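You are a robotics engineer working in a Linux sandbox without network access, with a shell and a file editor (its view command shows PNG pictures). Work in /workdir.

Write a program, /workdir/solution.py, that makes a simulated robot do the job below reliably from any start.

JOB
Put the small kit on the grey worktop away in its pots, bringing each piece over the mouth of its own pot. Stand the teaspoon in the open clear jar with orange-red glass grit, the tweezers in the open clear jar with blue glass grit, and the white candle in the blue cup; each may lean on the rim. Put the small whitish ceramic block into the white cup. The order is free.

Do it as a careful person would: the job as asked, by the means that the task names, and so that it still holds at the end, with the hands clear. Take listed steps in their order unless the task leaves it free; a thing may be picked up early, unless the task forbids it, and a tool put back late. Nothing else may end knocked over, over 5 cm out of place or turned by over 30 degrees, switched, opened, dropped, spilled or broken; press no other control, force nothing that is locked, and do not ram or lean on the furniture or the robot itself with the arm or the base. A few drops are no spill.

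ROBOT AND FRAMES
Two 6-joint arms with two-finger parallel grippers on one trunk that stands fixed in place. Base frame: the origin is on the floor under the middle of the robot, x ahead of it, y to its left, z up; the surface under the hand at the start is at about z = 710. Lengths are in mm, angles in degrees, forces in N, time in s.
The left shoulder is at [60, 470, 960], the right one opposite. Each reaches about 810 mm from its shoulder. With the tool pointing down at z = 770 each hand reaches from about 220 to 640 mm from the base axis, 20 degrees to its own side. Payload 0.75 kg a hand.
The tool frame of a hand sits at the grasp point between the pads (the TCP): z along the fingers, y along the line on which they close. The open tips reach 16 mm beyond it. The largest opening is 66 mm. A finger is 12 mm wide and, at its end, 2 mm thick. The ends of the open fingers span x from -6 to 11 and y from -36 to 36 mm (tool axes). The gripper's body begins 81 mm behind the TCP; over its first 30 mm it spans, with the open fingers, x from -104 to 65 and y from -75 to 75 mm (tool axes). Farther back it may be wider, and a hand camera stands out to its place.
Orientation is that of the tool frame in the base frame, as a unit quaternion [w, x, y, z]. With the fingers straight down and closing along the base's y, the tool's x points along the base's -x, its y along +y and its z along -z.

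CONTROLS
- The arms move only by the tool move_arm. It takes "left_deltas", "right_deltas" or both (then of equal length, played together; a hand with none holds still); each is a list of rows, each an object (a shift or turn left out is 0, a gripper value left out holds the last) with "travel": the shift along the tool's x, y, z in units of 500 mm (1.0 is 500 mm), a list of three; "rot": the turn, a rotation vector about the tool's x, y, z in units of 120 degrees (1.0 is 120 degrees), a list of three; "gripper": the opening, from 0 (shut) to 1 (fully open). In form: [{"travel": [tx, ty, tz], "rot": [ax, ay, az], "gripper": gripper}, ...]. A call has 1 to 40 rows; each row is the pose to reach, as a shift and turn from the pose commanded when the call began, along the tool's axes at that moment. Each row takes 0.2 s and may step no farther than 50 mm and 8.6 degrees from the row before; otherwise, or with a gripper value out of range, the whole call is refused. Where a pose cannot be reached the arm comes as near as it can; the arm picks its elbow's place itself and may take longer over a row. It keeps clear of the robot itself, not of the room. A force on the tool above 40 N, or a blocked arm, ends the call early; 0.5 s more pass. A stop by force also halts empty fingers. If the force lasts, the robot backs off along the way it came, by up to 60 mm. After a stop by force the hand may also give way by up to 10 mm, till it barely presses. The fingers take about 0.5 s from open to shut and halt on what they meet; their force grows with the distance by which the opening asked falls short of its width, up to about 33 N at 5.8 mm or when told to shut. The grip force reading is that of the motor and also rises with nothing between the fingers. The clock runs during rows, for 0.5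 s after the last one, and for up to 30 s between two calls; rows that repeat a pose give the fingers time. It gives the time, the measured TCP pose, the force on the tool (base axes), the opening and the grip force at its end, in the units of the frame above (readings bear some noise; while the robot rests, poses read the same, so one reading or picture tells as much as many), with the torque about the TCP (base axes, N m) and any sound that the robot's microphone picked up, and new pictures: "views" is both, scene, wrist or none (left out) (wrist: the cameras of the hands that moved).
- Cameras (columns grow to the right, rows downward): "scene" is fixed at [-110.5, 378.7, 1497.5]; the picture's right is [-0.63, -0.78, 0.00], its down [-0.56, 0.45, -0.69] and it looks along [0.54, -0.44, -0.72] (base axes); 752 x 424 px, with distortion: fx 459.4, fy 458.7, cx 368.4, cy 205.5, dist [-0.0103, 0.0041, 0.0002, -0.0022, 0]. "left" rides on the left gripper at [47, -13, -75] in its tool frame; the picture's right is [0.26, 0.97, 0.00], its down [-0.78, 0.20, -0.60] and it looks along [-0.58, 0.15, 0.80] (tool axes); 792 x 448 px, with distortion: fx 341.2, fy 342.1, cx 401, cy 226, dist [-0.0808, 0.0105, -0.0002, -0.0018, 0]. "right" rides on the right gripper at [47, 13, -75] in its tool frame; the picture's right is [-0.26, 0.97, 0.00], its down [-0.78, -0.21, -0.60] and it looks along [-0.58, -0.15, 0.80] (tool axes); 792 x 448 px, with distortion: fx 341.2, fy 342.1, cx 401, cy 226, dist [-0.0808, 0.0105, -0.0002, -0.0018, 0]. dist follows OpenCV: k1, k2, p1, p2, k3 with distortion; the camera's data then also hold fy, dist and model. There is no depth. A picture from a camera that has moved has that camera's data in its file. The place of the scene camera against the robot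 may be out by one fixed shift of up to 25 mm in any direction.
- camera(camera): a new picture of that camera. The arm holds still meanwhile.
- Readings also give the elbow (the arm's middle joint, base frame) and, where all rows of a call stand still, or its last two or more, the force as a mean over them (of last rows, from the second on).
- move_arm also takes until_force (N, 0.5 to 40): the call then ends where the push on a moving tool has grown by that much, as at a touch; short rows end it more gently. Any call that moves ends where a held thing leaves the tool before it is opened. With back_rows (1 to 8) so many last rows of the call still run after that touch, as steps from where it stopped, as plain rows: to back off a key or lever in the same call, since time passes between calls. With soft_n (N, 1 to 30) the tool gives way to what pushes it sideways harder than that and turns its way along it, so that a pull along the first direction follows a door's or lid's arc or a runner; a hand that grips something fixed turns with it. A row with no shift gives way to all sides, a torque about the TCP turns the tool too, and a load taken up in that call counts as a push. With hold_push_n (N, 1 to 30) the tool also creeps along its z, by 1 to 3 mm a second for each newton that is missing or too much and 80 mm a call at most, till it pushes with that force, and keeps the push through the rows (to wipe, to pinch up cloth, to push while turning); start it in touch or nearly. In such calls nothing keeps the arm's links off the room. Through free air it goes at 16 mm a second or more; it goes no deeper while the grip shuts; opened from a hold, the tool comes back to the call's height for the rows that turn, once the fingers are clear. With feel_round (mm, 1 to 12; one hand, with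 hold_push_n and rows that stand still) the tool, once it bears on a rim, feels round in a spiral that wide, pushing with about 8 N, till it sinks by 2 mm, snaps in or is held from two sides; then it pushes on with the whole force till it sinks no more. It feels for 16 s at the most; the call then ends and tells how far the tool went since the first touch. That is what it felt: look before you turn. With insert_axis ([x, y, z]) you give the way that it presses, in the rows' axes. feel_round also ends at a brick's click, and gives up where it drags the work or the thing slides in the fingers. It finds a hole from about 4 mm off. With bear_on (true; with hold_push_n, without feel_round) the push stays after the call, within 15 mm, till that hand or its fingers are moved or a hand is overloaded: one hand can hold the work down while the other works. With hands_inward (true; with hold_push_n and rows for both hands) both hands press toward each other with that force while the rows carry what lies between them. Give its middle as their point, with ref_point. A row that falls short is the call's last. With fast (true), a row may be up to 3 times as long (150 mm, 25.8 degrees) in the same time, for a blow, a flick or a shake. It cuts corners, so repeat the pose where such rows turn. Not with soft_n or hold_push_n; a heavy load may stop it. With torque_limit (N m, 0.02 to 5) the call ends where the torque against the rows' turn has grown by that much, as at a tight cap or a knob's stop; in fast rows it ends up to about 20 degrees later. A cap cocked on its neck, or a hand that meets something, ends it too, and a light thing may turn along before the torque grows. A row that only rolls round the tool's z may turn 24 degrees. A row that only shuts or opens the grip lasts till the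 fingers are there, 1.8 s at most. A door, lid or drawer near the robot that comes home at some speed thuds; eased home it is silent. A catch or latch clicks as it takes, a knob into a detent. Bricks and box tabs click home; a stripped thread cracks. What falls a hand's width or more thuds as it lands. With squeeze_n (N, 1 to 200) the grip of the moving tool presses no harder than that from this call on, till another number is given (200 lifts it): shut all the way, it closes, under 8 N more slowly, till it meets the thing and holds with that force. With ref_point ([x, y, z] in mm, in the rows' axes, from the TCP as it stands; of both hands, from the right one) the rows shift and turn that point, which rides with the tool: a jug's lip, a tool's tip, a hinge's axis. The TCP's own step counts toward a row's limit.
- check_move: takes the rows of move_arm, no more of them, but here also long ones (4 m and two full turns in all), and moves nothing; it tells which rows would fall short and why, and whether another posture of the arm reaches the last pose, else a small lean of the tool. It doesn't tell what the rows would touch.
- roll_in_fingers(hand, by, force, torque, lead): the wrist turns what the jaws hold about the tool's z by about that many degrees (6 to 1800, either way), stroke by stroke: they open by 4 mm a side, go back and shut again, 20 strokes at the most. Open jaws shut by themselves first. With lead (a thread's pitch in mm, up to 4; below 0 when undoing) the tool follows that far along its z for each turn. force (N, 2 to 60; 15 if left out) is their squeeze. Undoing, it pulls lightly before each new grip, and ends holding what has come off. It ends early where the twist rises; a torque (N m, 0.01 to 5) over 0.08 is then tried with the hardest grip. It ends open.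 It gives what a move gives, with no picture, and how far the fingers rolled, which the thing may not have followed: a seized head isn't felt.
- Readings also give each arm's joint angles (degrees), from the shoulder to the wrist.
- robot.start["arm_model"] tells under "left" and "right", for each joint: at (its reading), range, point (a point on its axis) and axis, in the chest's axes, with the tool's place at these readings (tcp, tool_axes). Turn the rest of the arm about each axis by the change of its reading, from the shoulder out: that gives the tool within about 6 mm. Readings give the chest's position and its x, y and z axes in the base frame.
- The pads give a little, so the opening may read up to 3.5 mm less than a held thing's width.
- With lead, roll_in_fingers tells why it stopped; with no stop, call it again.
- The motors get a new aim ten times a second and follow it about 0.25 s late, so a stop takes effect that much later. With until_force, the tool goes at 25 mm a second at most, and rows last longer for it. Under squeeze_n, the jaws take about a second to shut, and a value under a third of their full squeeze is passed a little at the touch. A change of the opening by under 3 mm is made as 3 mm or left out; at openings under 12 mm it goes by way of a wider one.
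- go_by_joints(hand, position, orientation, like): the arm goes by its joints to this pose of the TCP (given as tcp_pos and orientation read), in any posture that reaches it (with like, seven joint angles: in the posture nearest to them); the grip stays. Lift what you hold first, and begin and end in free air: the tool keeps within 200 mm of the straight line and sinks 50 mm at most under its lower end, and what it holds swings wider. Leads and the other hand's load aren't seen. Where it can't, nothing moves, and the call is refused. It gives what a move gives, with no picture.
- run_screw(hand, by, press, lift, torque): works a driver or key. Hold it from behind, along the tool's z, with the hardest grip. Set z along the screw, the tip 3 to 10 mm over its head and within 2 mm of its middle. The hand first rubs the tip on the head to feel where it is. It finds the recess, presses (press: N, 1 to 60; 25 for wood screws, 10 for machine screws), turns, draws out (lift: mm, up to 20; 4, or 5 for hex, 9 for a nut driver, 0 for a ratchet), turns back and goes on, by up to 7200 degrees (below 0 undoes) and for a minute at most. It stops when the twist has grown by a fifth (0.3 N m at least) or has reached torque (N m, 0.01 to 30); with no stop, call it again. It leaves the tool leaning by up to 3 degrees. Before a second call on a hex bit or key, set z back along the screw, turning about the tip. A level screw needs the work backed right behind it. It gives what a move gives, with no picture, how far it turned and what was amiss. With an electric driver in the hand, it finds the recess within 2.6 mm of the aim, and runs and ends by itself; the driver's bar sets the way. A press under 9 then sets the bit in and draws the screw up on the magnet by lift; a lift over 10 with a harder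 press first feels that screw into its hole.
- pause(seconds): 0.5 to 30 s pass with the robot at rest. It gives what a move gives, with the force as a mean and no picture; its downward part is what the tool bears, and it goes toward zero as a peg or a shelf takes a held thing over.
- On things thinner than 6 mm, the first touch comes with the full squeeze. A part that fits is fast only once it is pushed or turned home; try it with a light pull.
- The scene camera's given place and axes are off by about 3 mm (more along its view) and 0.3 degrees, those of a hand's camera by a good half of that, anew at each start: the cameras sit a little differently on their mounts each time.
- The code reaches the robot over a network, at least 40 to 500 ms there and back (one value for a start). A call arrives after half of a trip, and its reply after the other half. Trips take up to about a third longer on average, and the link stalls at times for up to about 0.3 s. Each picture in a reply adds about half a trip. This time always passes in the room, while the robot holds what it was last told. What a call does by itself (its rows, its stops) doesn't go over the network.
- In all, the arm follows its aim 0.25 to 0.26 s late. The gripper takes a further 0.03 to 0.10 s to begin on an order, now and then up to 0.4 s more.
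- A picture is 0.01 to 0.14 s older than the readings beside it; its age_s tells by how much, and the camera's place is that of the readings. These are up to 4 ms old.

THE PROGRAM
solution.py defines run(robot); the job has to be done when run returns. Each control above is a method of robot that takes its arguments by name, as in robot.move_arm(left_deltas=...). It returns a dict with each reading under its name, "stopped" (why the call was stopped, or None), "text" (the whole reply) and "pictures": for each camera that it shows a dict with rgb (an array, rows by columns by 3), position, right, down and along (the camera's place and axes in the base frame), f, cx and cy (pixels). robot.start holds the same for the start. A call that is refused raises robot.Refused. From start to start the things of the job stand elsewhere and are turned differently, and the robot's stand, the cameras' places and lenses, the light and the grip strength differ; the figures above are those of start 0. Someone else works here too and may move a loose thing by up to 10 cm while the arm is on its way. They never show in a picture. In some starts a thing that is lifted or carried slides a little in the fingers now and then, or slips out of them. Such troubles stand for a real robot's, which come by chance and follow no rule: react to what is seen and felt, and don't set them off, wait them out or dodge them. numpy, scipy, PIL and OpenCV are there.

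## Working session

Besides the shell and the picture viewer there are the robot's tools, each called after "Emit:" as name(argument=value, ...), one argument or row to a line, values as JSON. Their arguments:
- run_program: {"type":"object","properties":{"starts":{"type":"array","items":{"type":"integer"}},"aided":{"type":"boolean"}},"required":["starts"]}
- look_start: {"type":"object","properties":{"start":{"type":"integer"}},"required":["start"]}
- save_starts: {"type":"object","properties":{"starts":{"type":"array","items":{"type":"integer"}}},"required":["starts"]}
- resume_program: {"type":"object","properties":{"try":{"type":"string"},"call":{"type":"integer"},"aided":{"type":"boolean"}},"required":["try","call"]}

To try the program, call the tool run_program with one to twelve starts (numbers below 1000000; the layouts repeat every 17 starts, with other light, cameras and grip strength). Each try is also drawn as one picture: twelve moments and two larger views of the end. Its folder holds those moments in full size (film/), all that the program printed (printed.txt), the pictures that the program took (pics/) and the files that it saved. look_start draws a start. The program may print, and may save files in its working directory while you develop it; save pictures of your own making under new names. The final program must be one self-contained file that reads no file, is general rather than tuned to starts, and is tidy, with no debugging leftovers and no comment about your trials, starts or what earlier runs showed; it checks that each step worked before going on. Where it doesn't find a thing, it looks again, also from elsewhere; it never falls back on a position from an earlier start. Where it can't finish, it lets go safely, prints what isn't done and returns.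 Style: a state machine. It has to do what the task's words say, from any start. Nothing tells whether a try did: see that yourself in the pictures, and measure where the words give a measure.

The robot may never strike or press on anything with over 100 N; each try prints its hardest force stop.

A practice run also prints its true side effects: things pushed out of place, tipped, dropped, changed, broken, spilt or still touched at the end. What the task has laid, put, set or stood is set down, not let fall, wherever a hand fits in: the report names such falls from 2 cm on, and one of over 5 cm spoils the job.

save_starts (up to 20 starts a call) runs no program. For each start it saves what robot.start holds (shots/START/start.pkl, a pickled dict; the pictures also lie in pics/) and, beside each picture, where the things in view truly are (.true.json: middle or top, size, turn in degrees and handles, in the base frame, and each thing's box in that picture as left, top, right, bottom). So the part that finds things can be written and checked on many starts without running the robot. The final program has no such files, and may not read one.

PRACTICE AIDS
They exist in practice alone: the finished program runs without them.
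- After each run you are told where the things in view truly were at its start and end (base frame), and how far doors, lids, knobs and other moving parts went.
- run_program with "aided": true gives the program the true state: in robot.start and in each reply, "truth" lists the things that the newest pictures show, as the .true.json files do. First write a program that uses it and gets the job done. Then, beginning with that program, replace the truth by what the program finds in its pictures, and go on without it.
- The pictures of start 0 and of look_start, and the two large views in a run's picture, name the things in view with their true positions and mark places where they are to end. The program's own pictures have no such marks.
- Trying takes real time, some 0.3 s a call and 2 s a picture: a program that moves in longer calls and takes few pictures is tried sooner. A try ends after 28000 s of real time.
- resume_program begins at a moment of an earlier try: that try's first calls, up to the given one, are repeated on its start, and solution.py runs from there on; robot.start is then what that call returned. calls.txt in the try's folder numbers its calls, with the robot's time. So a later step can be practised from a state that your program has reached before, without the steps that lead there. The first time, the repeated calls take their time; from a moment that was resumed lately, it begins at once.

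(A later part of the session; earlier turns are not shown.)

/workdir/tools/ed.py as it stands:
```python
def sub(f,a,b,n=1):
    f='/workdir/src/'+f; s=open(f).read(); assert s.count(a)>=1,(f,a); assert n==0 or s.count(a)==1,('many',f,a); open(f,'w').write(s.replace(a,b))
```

Emit:
run_program(
  starts=[3,4,5],
  aided=true,
)

```text
start 3: the program ran to its end; ended at 1715 s after 932 calls; force stops 0; side effects: cup tipped; cup was pushed out of place; picture: runs/011_start3/film.png
truly, at the start (base frame, mm): teaspoon middle [328.0, 30.0, 717.0], turned -161.0 degrees; jar use orange top [540.0, 41.0, 714.0], turned 122.0 degrees; tweezers middle [382.0, 141.0, 711.0], turned -33.0 degrees; jar use blue top [513.0, 214.0, 714.0], turned 46.0 degrees; spare candle middle [353.0, 380.0, 719.0], turned -90.0 degrees; cup top [518.0, 388.0, 714.0], turned -25.0 degrees; tall kiln post middle [471.0, -221.0, 735.0], turned 23.0 degrees; mixing cup middle [502.0, -130.0, 738.0], turned 144.0 degrees; frit jar middle [513.0, 214.0, 767.0], turned 46.0 degrees; mixing cup middle [518.0, 388.0, 738.0], turned -25.0 degrees; frit jar middle [540.0, 41.0, 767.0], turned 122.0 degrees; jar lid middle [700.0, 289.0, 968.0], turned -109.0 degrees; frit stock jar middle [699.0, 360.0, 1065.0], turned -84.0 degrees; jar lid middle [701.0, 368.0, 968.0], turned -98.0 degrees; frit stock jar middle [704.0, 279.0, 1065.0], turned -82.0 degrees; tweezers arm middle [392.0, 135.0, 715.0], turned to -0.0 degrees (shut 0.0, open 4.0)
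truly, at the end (base frame, mm): teaspoon middle [319.0, 32.0, 717.0], turned -178.0 degrees; jar use orange top [540.0, 41.0, 714.0], turned 122.0 degrees; tweezers middle [502.0, 210.0, 792.0], turned 10.0 degrees; jar use blue top [513.0, 214.0, 714.0], turned 46.0 degrees; spare candle middle [358.0, 245.0, 719.0], turned 179.0 degrees; cup top [53.0, 171.0, 74.0], turned -118.0 degrees; tall kiln post middle [498.0, -129.0, 739.0], turned 165.0 degrees; mixing cup middle [501.0, -131.0, 738.0], turned 144.0 degrees; jar lid middle [699.0, 360.0, 1117.0], turned -84.0 degrees; tweezers arm middle [502.0, 214.0, 779.0], turned to -0.0 degrees (shut 0.0, open 4.0); frit stock jar middle [699.0, 360.0, 1065.0], turned -84.0 degrees; jar lid middle [704.0, 279.0, 1117.0], turned -82.0 degrees; frit stock jar middle [700.0, 375.0, 1213.0], turned -88.0 degrees; frit stock jar middle [704.0, 279.0, 1065.0], turned -82.0 degrees; jar lid middle [701.0, 447.0, 1117.0], turned -89.0 degrees; frit stock jar middle [701.0, 447.0, 1065.0], turned -89.0 degrees
truly, parts that move: tweezers arm turns from 0 (shut) to 4 (open) degrees: -0 at the start, -0 to -0 on the way, -0 at the end
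grasp: the fingers shut to 0 mm on the teaspoon
grasp: the fingers shut to 0 mm on the teaspoon
grasp: the fingers shut to 0 mm on the teaspoon
grasp: the fingers shut to 0 mm on the teaspoon
grasp: the fingers shut to 0 mm on the teaspoon
grasp: the fingers shut to 0 mm on the teaspoon
grasp: the fingers shut to 0 mm on the teaspoon
grasp: the fingers shut to 16 mm on the block
grasp: the fingers shut to 16 mm on the block
watch: the blue cup is not where it was
Not done: the tweezers is not in the jar with blue grit.
Not done: the teaspoon is not in the jar with orange-red grit.
Not done: the block is not in the white cup.
Not done: the candle is not in the blue cup.

start 4: the program ran to its end; ended at 821 s after 480 calls; force stops 1, the hardest at 40 N; side effects: none; picture: runs/011_start4/film.png
truly, at the start (base frame, mm): teaspoon middle [324.0, 70.0, 717.0], turned 97.0 degrees; jar use orange top [450.0, -16.0, 714.0], turned -101.0 degrees; tweezers middle [281.0, 240.0, 711.0], turned 178.0 degrees; jar use blue top [422.0, 110.0, 714.0], turned 125.0 degrees; spare candle middle [303.0, 330.0, 719.0], turned -90.0 degrees; cup top [442.0, 296.0, 714.0], turned -2.0 degrees; tall kiln post middle [299.0, -102.0, 735.0], turned 63.0 degrees; mixing cup middle [447.0, -270.0, 738.0], turned 7.0 degrees; frit jar middle [450.0, -16.0, 767.0], turned -101.0 degrees; frit jar middle [422.0, 110.0, 767.0], turned 125.0 degrees; frit stock jar middle [649.0, 310.0, 1065.0], turned -84.0 degrees; mixing cup middle [442.0, 296.0, 738.0], turned -2.0 degrees; jar lid middle [651.0, 318.0, 968.0], turned -98.0 degrees; jar lid middle [650.0, 239.0, 968.0], turned -109.0 degrees; frit stock jar middle [654.0, 229.0, 1065.0], turned -82.0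 degrees; jar lid middle [649.0, 310.0, 1117.0], turned -84.0 degrees
truly, at the end (base frame, mm): teaspoon middle [447.0, -4.0, 786.0], turned -69.0 degrees; jar use orange top [450.0, -16.0, 714.0], turned -101.0 degrees; tweezers middle [433.0, 100.0, 791.0], turned 142.0 degrees; jar use blue top [422.0, 110.0, 714.0], turned 125.0 degrees; spare candle middle [442.0, 295.0, 781.0], turned -20.0 degrees; tall kiln post middle [311.0, -349.0, 735.0], turned -120.0 degrees; mixing cup middle [447.0, -270.0, 738.0], turned 7.0 degrees; powder stock jar middle [654.0, -333.0, 1137.0], turned -108.0 degrees; jar lid middle [643.0, -293.0, 1012.0], turned -86.0 degrees; frit stock jar middle [649.0, 310.0, 1065.0], turned -84.0 degrees; jar lid middle [651.0, 397.0, 1117.0], turned -89.0 degrees; powder stock jar middle [651.0, -259.0, 1137.0], turned -105.0 degrees; powder stock jar middle [654.0, -413.0, 1137.0], turned -111.0 degrees; frit stock jar middle [651.0, 397.0, 1065.0], turned -89.0 degrees; frit stock jar middle [650.0, 324.0, 1213.0], turned -88.0 degrees; jar lid middle [651.0, -407.0, 1012.0], turned -92.0 degrees
truly, parts that move: tweezers arm turns from 0 (shut) to 4 (open) degrees: -0 at the start, -0 to -0 on the way, -0 at the end
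watch: the block can't be brought to its pot
grasp: the left arm stopped: stopped in row 3 (left hand): the force on the tool passed its limit at 40 N (the readings are from after the stop); the commanded pose is now the measured one
Not done: the block is not in the white cup.

start 5: the program ran to its end; ended at 757 s after 432 calls; force stops 0; side effects: none; picture: runs/011_start5/film.png
truly, at the start (base frame, mm): teaspoon middle [391.0, -104.0, 717.0], turned 82.0 degrees; jar use orange top [486.0, -57.0, 714.0], turned -42.0 degrees; tweezers middle [319.0, 44.0, 711.0], turned -177.0 degrees; jar use blue top [483.0, 55.0, 714.0], turned -110.0 degrees; spare candle middle [303.0, 280.0, 719.0], turned -90.0 degrees; cup top [457.0, 164.0, 714.0], turned 155.0 degrees; tall kiln post middle [337.0, -379.0, 735.0], turned -45.0 degrees; mixing cup middle [432.0, -305.0, 738.0], turned -7.0 degrees; frit stock jar middle [643.0, 104.0, 1065.0], turned -104.0 degrees; frit jar middle [483.0, 55.0, 767.0], turned -110.0 degrees; frit stock jar middle [654.0, 179.0, 1065.0], turned -82.0 degrees; mixing cup middle [457.0, 164.0, 738.0], turned 155.0 degrees; tweezers arm middle [306.0, 44.0, 715.0], turned to -0.0 degrees (shut 0.0, open 4.0); jar lid middle [654.0, 109.0, 968.0], turned -94.0 degrees; jar lid middle [650.0, 189.0, 968.0], turned -109.0 degrees; jar lid middle [648.0, -197.0, 1012.0], turned -96.0 degrees
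truly, at the end (base frame, mm): teaspoon middle [477.0, -48.0, 788.0], turned -47.0 degrees; jar use orange top [486.0, -57.0, 714.0], turned -42.0 degrees; tweezers middle [495.0, 61.0, 791.0], turned -155.0 degrees; jar use blue top [483.0, 55.0, 714.0], turned -110.0 degrees; spare candle middle [458.0, 167.0, 781.0], turned 6.0 degrees; cup top [457.0, 164.0, 714.0], turned 155.0 degrees; tall kiln post middle [316.0, -345.0, 735.0], turned -29.0 degrees; mixing cup middle [432.0, -305.0, 738.0], turned -7.0 degrees; powder stock jar middle [651.0, -309.0, 1137.0], turned -105.0 degrees; jar lid middle [643.0, -343.0, 1012.0], turned -86.0 degrees; powder stock jar middle [654.0, -383.0, 1137.0], turned -108.0 degrees; frit stock jar middle [651.0, 347.0, 1065.0], turned -89.0 degrees; jar lid middle [644.0, -271.0, 1012.0], turned -89.0 degrees; jar lid middle [651.0, -309.0, 1189.0], turned -105.0 degrees; frit stock jar middle [650.0, 361.0, 1213.0], turned -103.0 degrees; frit stock jar middle [649.0, 260.0, 1065.0], turned -84.0 degrees
truly, parts that move: tweezers arm turns from 0 (shut) to 4 (open) degrees: -0 at the start, -0 to -0 on the way, -0 at the end
approach: the block is not where it was
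watch: the block can't be brought to its pot
Not done: the block is not in the white cup.
```

```bash
cd /workdir; grep -v "0.00 0.00" runs/011_start3/notes.txt | cut -c1-170 | head -130
```

```text
[0] STATE SURVEY 
[98] find jar with orange-red grit 0 [538.6  42.    0. ] [4.1 9.1 5.3]
[98] find jar with blue grit 0 [509.1 215.6   0. ] [5.7 8.4 7.7]
[98] find blue cup 0 [515.7 387.9   0. ] [2.9 8.9 4.8]
[98] find white cup 0 [ 500.8 -133.     0. ] [2.9 7.6 5.5]
[98] find candle 0 [353.2 380.7 541. ] [4.  9.2 4.3]
[98] find block 0 [ 467.2 -222.9   21. ] [6.  9.3 7.9 4.4 6.5 8. ]
[98] find teaspoon 0 [332.   32.  199.2] [4.4 7.8 6.1]
[98] find tweezers 0 [380.1 141.1 327.8] [6.6 8.7 7. ]
[98] STATE CHOOSE 
[98] plan tweezers left [  0. 150.  10.   0.   1.  33.   5.] 18.61 False
[98] STATE APPROACH tweezers
[104] at 90.00 [-0.  -0.4 -0.9] TRUE [382.0, 141.0, 711.0] yaw -33.0 tilt 0 z [710.0, 712.0]
[104] recheck jar with orange-red grit [ 4.1 -5.8  0. ] 0.95 0.76
[104] recheck blue cup [ 0.3 -3.   0. ] 0.35 0.45
[104] recheck tweezers [ 0.1 -1.5 -0.7] 0.84 1.00
[106] at 32 [-0.5  2.8 -2.1] TRUE [382.0, 141.0, 711.0] yaw -33.0 tilt 0 z [710.0, 712.0]
[106] recheck tweezers [ 1.5 -0.3  0. ] 0.87 1.00
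[108] at 5 [ 0.4  0.  -0.3] TRUE [382.0, 141.0, 711.0] yaw -33.0 tilt 0 z [710.0, 712.0]
[108] recheck tweezers [0. 0. 0.] 0.90 1.00
[108] STATE GRASP tweezers
[109] touch 1.00 [0.6 0.6 2.2] [-2.9  3.6 15.6]
[111] shut 16.20 [0.6 0.7 2.2] [-0.3  0.6  6.1]
[112] STATE WATCH tweezers
[117] recheck jar with blue grit [-1.3  1.   0. ] 0.71 1.00
[117] STATE CARRY tweezers
[121] recheck jar with blue grit [-1.1  1.4  0. ] 0.73 1.00
[121] upright [-3.   3.5 -0.6] 0.80 0.85
[121] hold 16.20 [ -1.6   1.5 138.7] TRUE [514.0, 219.0, 928.0] yaw 114.0 tilt 89 z [848.0, 1007.0]
[124] recheck jar with blue grit [-1.8  0.9  0. ] 0.73 1.00
[124] upright [ 0.4 -0.4 -0.8] 0.78 0.82
[124] hold 16.20 [ -2.4   0.  142.3] TRUE [516.0, 214.0, 935.0] yaw -36.0 tilt 92 z [856.0, 1015.0]
[125] STATE LOWER tweezers
[127] upright [-0.4 -2.7  0.3] 0.82 0.82
[127] hold 16.20 [ 0.3  1.4 97.2] TRUE [517.0, 215.0, 889.0] yaw -19.0 tilt 92 z [809.0, 969.0]
[127] recheck jar with blue grit [-1.1  1.2  0. ] 0.73 1.00
[129] upright [ -0.6 -17.5   0.6] 0.69 0.69
[129] hold 16.20 [ 2.2  1.  11.8] TRUE [519.0, 215.0, 804.0] yaw -26.0 tilt 92 z [724.0, 883.0]
[129] recheck jar with blue grit [-1.6  1.1  0. ] 0.72 1.00
[129] STATE RELEASE tweezers
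[134] STATE CHECK tweezers
[138] upright [15.5  2.5  6.4] 0.68 1.00
[138] check TRUE [502.0, 210.0, 792.0] yaw 10.0 tilt 99 z [713.0, 870.0]
[138] STATE CHOOSE tweezers
[138] plan teaspoon left [  0. 127.  20.   0.   1.  28.   1.] 17.37 False
[138] STATE APPROACH teaspoon
[143] at 90.00 [-1.3  0.2 -2.7] TRUE [328.0, 30.0, 717.0] yaw -161.0 tilt 0 z [710.0, 724.0]
[143] recheck white cup [-0.7  0.5  0. ] 0.38 0.05
[143] recheck teaspoon [-0.3  0.  -0.3] 0.78 0.78
[145] at 32 [ 0.1 -0.7 -0.3] TRUE [328.0, 30.0, 717.0] yaw -161.0 tilt 0 z [710.0, 724.0]
[145] recheck teaspoon [-0.7 -0.7  0.3] 0.80 0.77
[147] at 5 [ 2.7 -3.   0.7] TRUE [328.0, 30.0, 717.0] yaw -161.0 tilt 0 z [710.0, 724.0]
[147] recheck teaspoon [ 0.2 -0.7  0.9] 0.68 0.73
[147] STATE GRASP teaspoon
[148] touch 1.00 [ 1.9 -2.7  3.1] [11.7 -9.8  5.7]
[150] shut 0.00 [ 1.6 -2.5  3. ] [-12.6  13.2   6.2]
[150] TROUBLE the fingers shut to 0 mm on the teaspoon
[150] STATE RECOVER teaspoon
[153] STATE SEARCH teaspoon
[185] find jar with orange-red grit 0 [538.3  41.6   0. ] [4.5 9.1 5.8]
[185] find jar with blue grit 0 [508.8 215.4   0. ] [5.7 8.4 7.7]
[185] find blue cup 0 [515.4 388.8   0. ] [3.5 8.8 5.7]
[185] find white cup 0 [ 500.9 -132.1    0. ] [3.3 7.8 6. ]
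[185] find candle 0 [352.8 380.9 540.5] [4.5 9.4 4.9]
[185] find block 0 [ 466.6 -220.3   25.7] [5.3 9.5 6.9 4.6 6.6 8.5]
[185] find teaspoon 0 [316.6  32.8 189.7] [4.2 7.7 5.2]
[185] find tweezers 0 [345.8 369.8  -1.7] [1.8 4.  2.6]
[185] STATE CHOOSE teaspoon
[185] plan teaspoon left [  0. 127.  20.   0.   1.  28.   1.] 17.82 False
[185] STATE APPROACH teaspoon
[190] at 90.00 [ 1.  -1.8  0.4] TRUE [320.0, 34.0, 717.0] yaw -168.0 tilt 18 z [706.0, 729.0]
[190] recheck teaspoon [ 6.   2.8 -0.3] 0.73 0.64
[192] at 32 [ 1.  -1.   0.1] TRUE [320.0, 34.0, 717.0] yaw -168.0 tilt 18 z [706.0, 729.0]
[192] recheck teaspoon [4.8 0.  0. ] 0.71 0.72
[194] at 5 [ 1.2 -0.7  1.3] TRUE [320.0, 34.0, 717.0] yaw -168.0 tilt 18 z [706.0, 729.0]
[194] recheck teaspoon [ 2.8 -0.3  1. ] 0.64 0.71
[194] STATE GRASP teaspoon
[195] touch 1.00 [ 1.3 -2.7  2.9] [-17.   17.5   8.6]
[197] shut 0.00 [ 2.4 -1.8  2.9] [-2.2  2.3  8. ]
[197] TROUBLE the fingers shut to 0 mm on the teaspoon
[197] STATE RECOVER teaspoon
[200] STATE SEARCH teaspoon
[232] find jar with orange-red grit 0 [537.9  41.4   0. ] [4.4 8.9 5.8]
[232] find jar with blue grit 0 [508.6 215.5   0. ] [5.7 8.3 7.6]
[232] find blue cup 0 [515.4 389.2   0. ] [3.4 8.7 5.8]
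[232] find white cup 0 [ 500.4 -132.4    0. ] [3.4 7.9 6. ]
[232] find candle 0 [352.7 381.1 180.4] [4.6 9.3 4.9]
[232] find block 0 [ 466.6 -220.5   26.5] [5.2 9.6 6.7 4.7 6.7 8.6]
[232] find teaspoon 0 [324.5  34.1 189.1] [4.2 7.3 5.8]
[232] find tweezers 0 [345.4 370.   -1.7] [1.9 4.1 2.6]
[232] STATE CHOOSE teaspoon
[232] plan teaspoon left [  0. 127.  20.   0.   1.  28.   1.] 16.52 False
[232] STATE APPROACH teaspoon
[237] at 90.00 [-1.1 -0.6 -3. ] TRUE [320.0, 33.0, 717.0] yaw -169.0 tilt 18 z [706.0, 729.0]
[237] recheck teaspoon [0.1 1.3 0.5] 0.69 0.69
[239] at 32 [-0.6  0.7 -0.7] TRUE [320.0, 33.0, 717.0] yaw -169.0 tilt 18 z [706.0, 729.0]
[239] recheck teaspoon [ 4.6 -0.5 -1.2] 0.69 0.74
[241] at 5 [1.6 1.2 0.2] TRUE [320.0, 33.0, 717.0] yaw -169.0 tilt 18 z [706.0, 729.0]
[241] recheck teaspoon [2.  0.2 1.1] 0.68 0.72
[241] STATE GRASP teaspoon
[242] touch 1.00 [ 1.1 -1.3  3. ] [-24.9  25.8  11.6]
[244] shut 0.00 [ 2.3 -0.6  3. ] [ 1.2 -0.1  7.2]
[244] TROUBLE the fingers shut to 0 mm on the teaspoon
[244] STATE RECOVER teaspoon
[247] STATE SEARCH teaspoon
[279] find jar with orange-red grit 0 [498. 213.   0.] [ 1.2 -0.   0.1]
[279] find jar with blue grit 0 [508.9 215.6   0. ] [5.7 8.3 7.7]
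[279] find blue cup 0 [515.4 388.9   0. ] [3.4 8.8 5.7]
[279] find white cup 0 [ 500.9 -131.2    0. ] [3.3 7.8 6. ]
[279] find candle 0 [352.8 381.  540.4] [4.4 9.2 4.8]
[279] find block 0 [ 466.7 -220.8   23.9] [5.3 9.6 6.8 4.6 6.6 8.6]
[279] find teaspoon 0 [324.1  34.1 189.9] [4.2 7.2 5.7]
[279] find tweezers 0 [345.9 369.8  -1.7] [1.8 4.  2.7]
[279] STATE CHOOSE teaspoon
[279] plan block right [ 1. 48.  0.  0.  1. 46.  0.] 22.42 False
[279] STATE APPROACH block
[284] at 90.00 [-0.1 -0.1 -1.6] TRUE [471.0, -221.0, 735.0] yaw 23.0 tilt 0 z [710.0, 760.0]
[284] recheck jar with blue grit [-0.9  2.8  0. ] 0.91 0.35
[284] recheck white cup [-2.7  4.4  0. ] 0.92 0.43
[284] recheck block [-0.7  0.3  0. ] 0.92 1.00
[286] at 32 [-0.9 -1.8 -0.5] TRUE [471.0, -221.0, 735.0] yaw 23.0 tilt 0 z [710.0, 760.0]
[286] recheck block [ 0.  -0.2  0.5] 0.93 1.00
[288] at 5 [1.5 1.9 0.7] TRUE [471.0, -221.0, 735.0] yaw 23.0 tilt 0 z [710.0, 760.0]
[288] recheck block [-0.7  0.8 -0.5] 0.89 1.00
[288] STATE GRASP block
[293] shut 25.00 [-1.6 -0.1 -1.6] [13.1  8.6 -2.8]
[294] STATE WATCH block
[299] recheck white cup [ 1.8 -3.   0. ] 0.60 0.98
[299] STATE CARRY block
[301] recheck white cup [ 3.2 -4.   0. ] 0.70 0.98
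```

View /workdir/runs/011_start3/film.png

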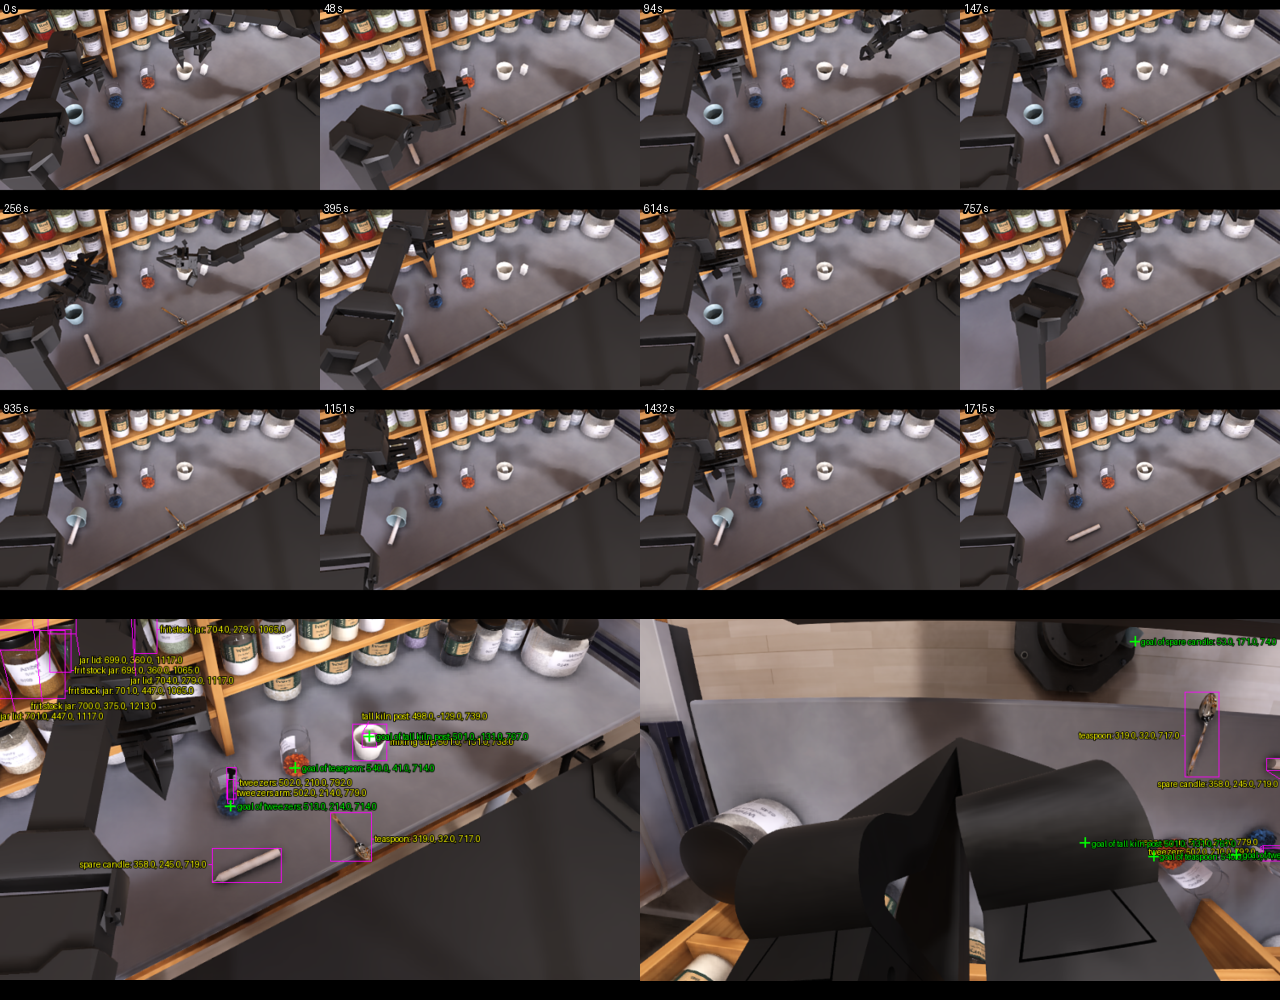

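```bash
cd /workdir && grep -v "0.00 0.00" runs/011_start3/notes.txt | cut -c1-170 | sed -n '131,400p' | grep -v "find \|recheck" | head -130; grep "find block\|find tweezers\|find candle\|find blue cup\|find white" runs/011_start3/notes.txt | tail -42
```

```text
[301] upright [-0.2 -2.3  2.4] 0.58 0.41
[301] hold 25.00 [-0.  -0.3 84.3] TRUE [504.0, -134.0, 822.0] yaw -39.0 tilt 1 z [796.0, 847.0]
[302] STATE LOWER block
[304] upright [-34.8   3.2   0.9] 0.41 0.40
[304] hold 25.00 [-2.9 -0.4 39.8] TRUE [502.0, -132.0, 775.0] yaw -39.0 tilt 2 z [749.0, 800.0]
[307] STATE WATCH block
[310] STATE CARRY block
[313] upright [-1.1 10.4  0.4] 0.53 0.59
[313] hold 25.00 [ 0.4  0.3 84.4] TRUE [506.0, -131.0, 819.0] yaw 161.0 tilt 1 z [794.0, 845.0]
[317] STATE LOWER block
[319] upright [29.2  3.9  2.2] 0.25 0.77
[319] hold 25.00 [-1.1 -2.  39.8] TRUE [504.0, -133.0, 785.0] yaw 161.0 tilt 2 z [759.0, 810.0]
[321] upright [-40.8  21.3  -1.2] 0.30 0.89
[321] hold 25.00 [-4.3 -1.2  1.7] TRUE [501.0, -132.0, 747.0] yaw 161.0 tilt 2 z [722.0, 773.0]
[321] STATE RELEASE block
[326] STATE CHECK block
[330] upright [ 10.2  -1.2 -15.2] 0.17 1.00
[330] check TRUE [498.0, -129.0, 739.0] yaw 165.0 tilt 0 z [714.0, 764.0]
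[330] STATE SEARCH block
[360] STATE CHOOSE block
[360] plan candle left [  0.  100.   10.    0.    0.   38.    1.9] 21.06 False
[360] STATE APPROACH candle
[364] at 90.00 [-0.8  0.3 -0. ] TRUE [353.0, 380.0, 719.0] yaw -90.0 tilt 90 z [709.0, 729.0]
[366] at 32 [ 3.5  0.9 -0. ] TRUE [353.0, 380.0, 719.0] yaw -90.0 tilt 90 z [709.0, 729.0]
[368] at 5 [ 1.1  0.4 -1.3] TRUE [353.0, 380.0, 719.0] yaw -90.0 tilt 90 z [709.0, 729.0]
[368] STATE GRASP candle
[369] touch 1.00 [-0.5 -1.7  1.4] [-19.    3.   17.2]
[370] touch 2.70 [-0.5 -1.6  1.3] [-19.4  -0.2  21.9]
[372] shut 16.20 [0.2 0.6 1.8] [-11.7   1.5   9.5]
[373] STATE WATCH candle
[376] REFUSED go_by_joints it found no way there; nothing moved
[379] STATE CARRY candle
[383] upright [ 0.7 12.2  2.4] 0.82 0.66
[383] hold 16.20 [-1.2 -0.2 82.7] TRUE [517.0, 388.0, 848.0] yaw -111.0 tilt 179 z [781.0, 916.0]
[385] STATE LOWER candle
[387] upright [-2.2  9.9  1.5] 0.61 0.73
[387] hold 16.20 [ 1.   3.2 40. ] TRUE [522.0, 391.0, 818.0] yaw -110.0 tilt 179 z [751.0, 885.0]
[389] upright [-0.  -7.6 -0.6] 0.41 0.65
[389] hold 16.20 [1.4 3.5 5.6] TRUE [522.0, 391.0, 784.0] yaw -110.0 tilt 179 z [717.0, 851.0]
[389] STATE RELEASE candle
[395] STATE CHECK candle
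[398] upright [-19.9   0.2   7.4] 0.22 1.00
[398] check TRUE [467.0, 407.0, 721.0] yaw 42.0 tilt 88 z [709.0, 734.0]
[398] STATE CHOOSE candle
[398] STATE SEARCH 
[428] STATE CHOOSE 
[428] plan teaspoon left [  0. 127.  20.   0.   1.  28.   1.] 16.76 False
[428] STATE APPROACH teaspoon
[433] at 90.00 [ 0.7  0.1 -0.5] TRUE [320.0, 33.0, 717.0] yaw -169.0 tilt 18 z [706.0, 729.0]
[435] at 32 [-1.4 -1.7  1.1] TRUE [320.0, 33.0, 717.0] yaw -169.0 tilt 18 z [706.0, 729.0]
[437] at 5 [ 0.3  0.1 -0.3] TRUE [320.0, 33.0, 717.0] yaw -169.0 tilt 18 z [706.0, 729.0]
[437] STATE GRASP teaspoon
[438] touch 1.00 [-1.4 -0.4  3. ] [-23.4  23.7  11.1]
[440] shut 0.00 [-0.1 -1.3  2.9] [-2.6  1.4  5.5]
[440] TROUBLE the fingers shut to 0 mm on the teaspoon
[440] STATE RECOVER teaspoon
[443] STATE SEARCH teaspoon
[475] STATE CHOOSE teaspoon
[475] plan teaspoon left [  0. 127.  15.   0.   1.  28.   2.] 15.64 False
[475] STATE APPROACH teaspoon
[480] at 90.00 [ 0.   0.7 -0.8] TRUE [319.0, 31.0, 717.0] yaw -172.0 tilt 2 z [709.0, 725.0]
[482] at 32 [1.6 0.3 0.7] TRUE [319.0, 31.0, 717.0] yaw -172.0 tilt 2 z [709.0, 725.0]
[484] at 5 [ 0.1 -0.6 -1. ] TRUE [319.0, 31.0, 717.0] yaw -172.0 tilt 2 z [709.0, 725.0]
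[484] STATE GRASP teaspoon
[485] touch 1.00 [ 0.6 -2.1  2.8] [-19.6  21.7  11.6]
[487] shut 0.00 [ 2.2 -1.8  2.7] [-0.3 -0.3  5.9]
[487] TROUBLE the fingers shut to 0 mm on the teaspoon
[487] STATE RECOVER teaspoon
[490] STATE SEARCH teaspoon
[522] STATE CHOOSE teaspoon
[522] STATE SEARCH 
[552] STATE CHOOSE 
[552] plan teaspoon left [  0. 127.  15.   0.   1.  28.   2.] 15.64 False
[552] STATE APPROACH teaspoon
[557] at 90.00 [ 0.7 -2.  -0. ] TRUE [319.0, 32.0, 717.0] yaw -175.0 tilt 5 z [709.0, 725.0]
[559] at 32 [-1.7 -0.5  0.3] TRUE [319.0, 32.0, 717.0] yaw -175.0 tilt 5 z [709.0, 725.0]
[561] at 5 [ 0.7  0.2 -0.6] TRUE [319.0, 32.0, 717.0] yaw -175.0 tilt 5 z [709.0, 725.0]
[561] STATE GRASP teaspoon
[562] touch 1.00 [ 2.  -2.6  2.8] [ 3.5 -5.6  6.9]
[564] shut 0.00 [3.6 0.1 3.1] [1.3 1.2 8.6]
[564] TROUBLE the fingers shut to 0 mm on the teaspoon
[564] STATE RECOVER teaspoon
[567] STATE SEARCH teaspoon
[599] STATE CHOOSE teaspoon
[599] plan teaspoon left [  0. 127.  15.   0.   1.  28.   2.] 15.64 False
[599] STATE APPROACH teaspoon
[604] at 90.00 [-1.3  1.6 -4.7] TRUE [319.0, 32.0, 717.0] yaw -175.0 tilt 5 z [709.0, 725.0]
[606] at 32 [0.7 0.2 0.6] TRUE [319.0, 32.0, 717.0] yaw -175.0 tilt 5 z [709.0, 725.0]
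[608] at 5 [ 0.3 -1.9  0.1] TRUE [319.0, 32.0, 717.0] yaw -175.0 tilt 5 z [709.0, 725.0]
[608] STATE GRASP teaspoon
[609] touch 1.00 [-2.4 -2.2  2.9] [-13.4  14.8   9.4]
[611] shut 0.00 [-0.6 -1.9  3.6] [-18.7  21.6   5.6]
[611] TROUBLE the fingers shut to 0 mm on the teaspoon
[611] STATE RECOVER teaspoon
[614] STATE SEARCH teaspoon
[646] STATE CHOOSE teaspoon
[646] plan block left [ 0. 26.  0.  0.  0. 46.  0.] 25.00 True
[646] STATE APPROACH block
[651] at 90.00 [-0.8  0.5  0.1] TRUE [498.0, -129.0, 739.0] yaw 165.0 tilt 0 z [714.0, 764.0]
[653] at 32 [-0.6  1.1 -2.8] TRUE [498.0, -129.0, 739.0] yaw 165.0 tilt 0 z [714.0, 764.0]
[655] at 5 [ 1.3 -0.5 -2.3] TRUE [498.0, -129.0, 739.0] yaw 165.0 tilt 0 z [714.0, 764.0]
[655] STATE GRASP block
[659] shut 16.30 [-0.6  0.8 -0.7] [ 4.9 -0.3 -1.1]
[659] TROUBLE the fingers shut to 16 mm on the block
[659] STATE RECOVER block
[662] STATE SEARCH block
[694] STATE CHOOSE block
[694] plan block left [ 0. 26.  0.  0.  0. 46.  0.] 22.77 True
[694] STATE APPROACH block
[699] at 90.00 [-0.3  1.2 -1.3] TRUE [498.0, -129.0, 739.0] yaw 165.0 tilt 0 z [714.0, 764.0]
[701] at 32 [-0.1  1.2 -0.7] TRUE [498.0, -129.0, 739.0] yaw 165.0 tilt 0 z [714.0, 764.0]
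[703] at 5 [-0.6  2.3 -0.3] TRUE [498.0, -129.0, 739.0] yaw 165.0 tilt 0 z [714.0, 764.0]
[703] STATE GRASP block
[707] shut 16.30 [-0.2  0.7  0.4] [-14.2   1.9   4.6]
[707] TROUBLE the fingers shut to 16 mm on the block
[707] STATE RECOVER block
[710] STATE SEARCH block
[742] STATE CHOOSE block
[742] STATE SEARCH 
[772] STATE CHOOSE 
[772] plan candle left [  0.   85.   25.  -12.    0.   38.    1.8] 1.62 False
[772] STATE APPROACH candle
[777] at 90.00 [ 0.2  1.1 -1. ] TRUE [451.0, 388.0, 721.0] yaw 51.0 tilt 88 z [707.0, 735.0]
[779] at 32 [-0.9 -0.3  0. ] TRUE [451.0, 388.0, 721.0] yaw 51.0 tilt 88 z [707.0, 735.0]
[781] at 5 [-0.  -0.9  1. ] TRUE [451.0, 388.0, 721.0] yaw 51.0 tilt 88 z [707.0, 735.0]
[781] STATE GRASP candle
[782] touch 1.00 [0.5 0.3 1.6] [ 1.3  3.3 11.9]
[783] touch 2.70 [0.8 0.8 1.3] [-22.7   0.4  23.8]
[786] touch 1.00 [3.5 2.1 2.3] [-11.    4.3  13.5]
[788] shut 16.20 [3.2 2.3 0.7] [-9.   0.1  6.6]
[599] find blue cup 0 [493.2 380.7   0. ] [1.5 5.  4.2]
[599] find white cup 0 [ 500.2 -132.7    0. ] [3.4 7.9 5.9]
[599] find candle 0 [464.9 409.7 503.7] [2.6 9.2 2.7]
[599] find block 1 [ 523.2 -112.   121.7] [0.5 0.1 0.1 0.5 1.5 0.2]
[599] find tweezers 0 [461.2 399.  146.4] [1.3 7.  1.7]
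[646] find blue cup 0 [493.6 381.2   0. ] [1.1 4.7 3.4]
[646] find white cup 0 [ 500.4 -133.1    0. ] [3.4 7.8 6. ]
[646] find candle 0 [468.3 415.8 332.2] [2.3 3.6 5.7]
[646] find block 1 [423.8 422.5 140.8] [2.1 5.6 5.1 2.8 7.8 3.6]
[646] find tweezers 0 [316.6  34.3 179.7] [0.7 2.7 0.3]
[694] find blue cup 0 [480.5 358.8   0. ] [2.6 6.5 6.2]
[694] find white cup 0 [ 500.5 -132.9    0. ] [3.3 7.7 5.9]
[694] find candle 0 [499.4 663.9 178.8] [0.5 0.  0. ]
[694] find block 1 [414.9 409.9 141.8] [1.6 3.3 4.3 3.2 6.3 5.5]
[694] find tweezers 0 [317.2  34.3 179.9] [0.7 2.8 0.3]
[742] find blue cup 0 [479.4 357.5   0. ] [2.5 6.4 6.2]
[742] find white cup 0 [ 500.4 -132.9    0. ] [3.3 7.8 5.9]
[742] find candle 0 [502.7 663.9 178.8] [ 0.5 -0.   0. ]
[742] find block 1 [410.7 405.4 144.3] [1.  2.8 1.3 3.1 6.1 5.4]
[742] find tweezers 0 [447.4 379.3 145.1] [1.9 4.6 2.5]
[772] find blue cup 0 [476.8 357.3   0. ] [2.  7.2 4. ]
[772] find white cup 0 [ 500.7 -132.8    0. ] [3.1 8.  5.2]
[772] find candle 0 [448.9 392.5 323.2] [1.8 9.  1.9]
[772] find block 0 [541.1  10.5  42.4] [ 0.6  0.2  0.   0.6 -0.   0.4]
[772] find tweezers 0 [447.2 379.9 145.1] [1.1 7.8 1.2]
[807] find blue cup 0 [432.  419.6   0. ] [0.5 7.  0.9]
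[831] find blue cup 0 [525.2 282.    0. ] [0. 0. 0.]
[871] find blue cup 0 [500.7 213.    0. ] [ 0.5 -0.   0.4]
[871] find white cup 0 [ 500.4 -132.8    0. ] [3.4 7.9 5.9]
[871] find candle 0 [355.8 247.2 268.9] [4.9 9.4 5.8]
[871] find block 1 [ 523.8 -113.5  119.8] [ 0.6 -0.2  0.1  0.6  1.4  0.1]
[871] find tweezers 0 [317.9  34.1 179.9] [0.7 3.3 0.3]
[901] find blue cup 0 [530.6  42.2   0. ] [ 0.4 -0.1  0.3]
[901] find white cup 0 [ 500.7 -132.8    0. ] [3.1 8.  5.3]
[901] find candle 0 [355.6 246.7 268.7] [4.6 9.5 5.1]
[901] find block 1 [512.6  27.7 133.1] [ 1.2 -0.   0.3  0.6 -0.   0.4]
[901] find tweezers 0 [317.5  36.4 178.9] [0.6 1.4 0.4]
[931] find blue cup 0 [536.8  50.2   0. ] [ 0.2 -0.4  0.1]
[931] find white cup 0 [ 499.8 -132.1    0. ] [2.7 7.1 5.5]
[931] find candle 0 [355.7 246.5 268.7] [5.1 9.2 6. ]
[931] find block 1 [352.7 207.   90.3] [ 1.1 -0.   0.4  1.3 -0.   0.1]
[931] find tweezers 0 [317.2  34.1 180.3] [1.  2.5 0.9]
```

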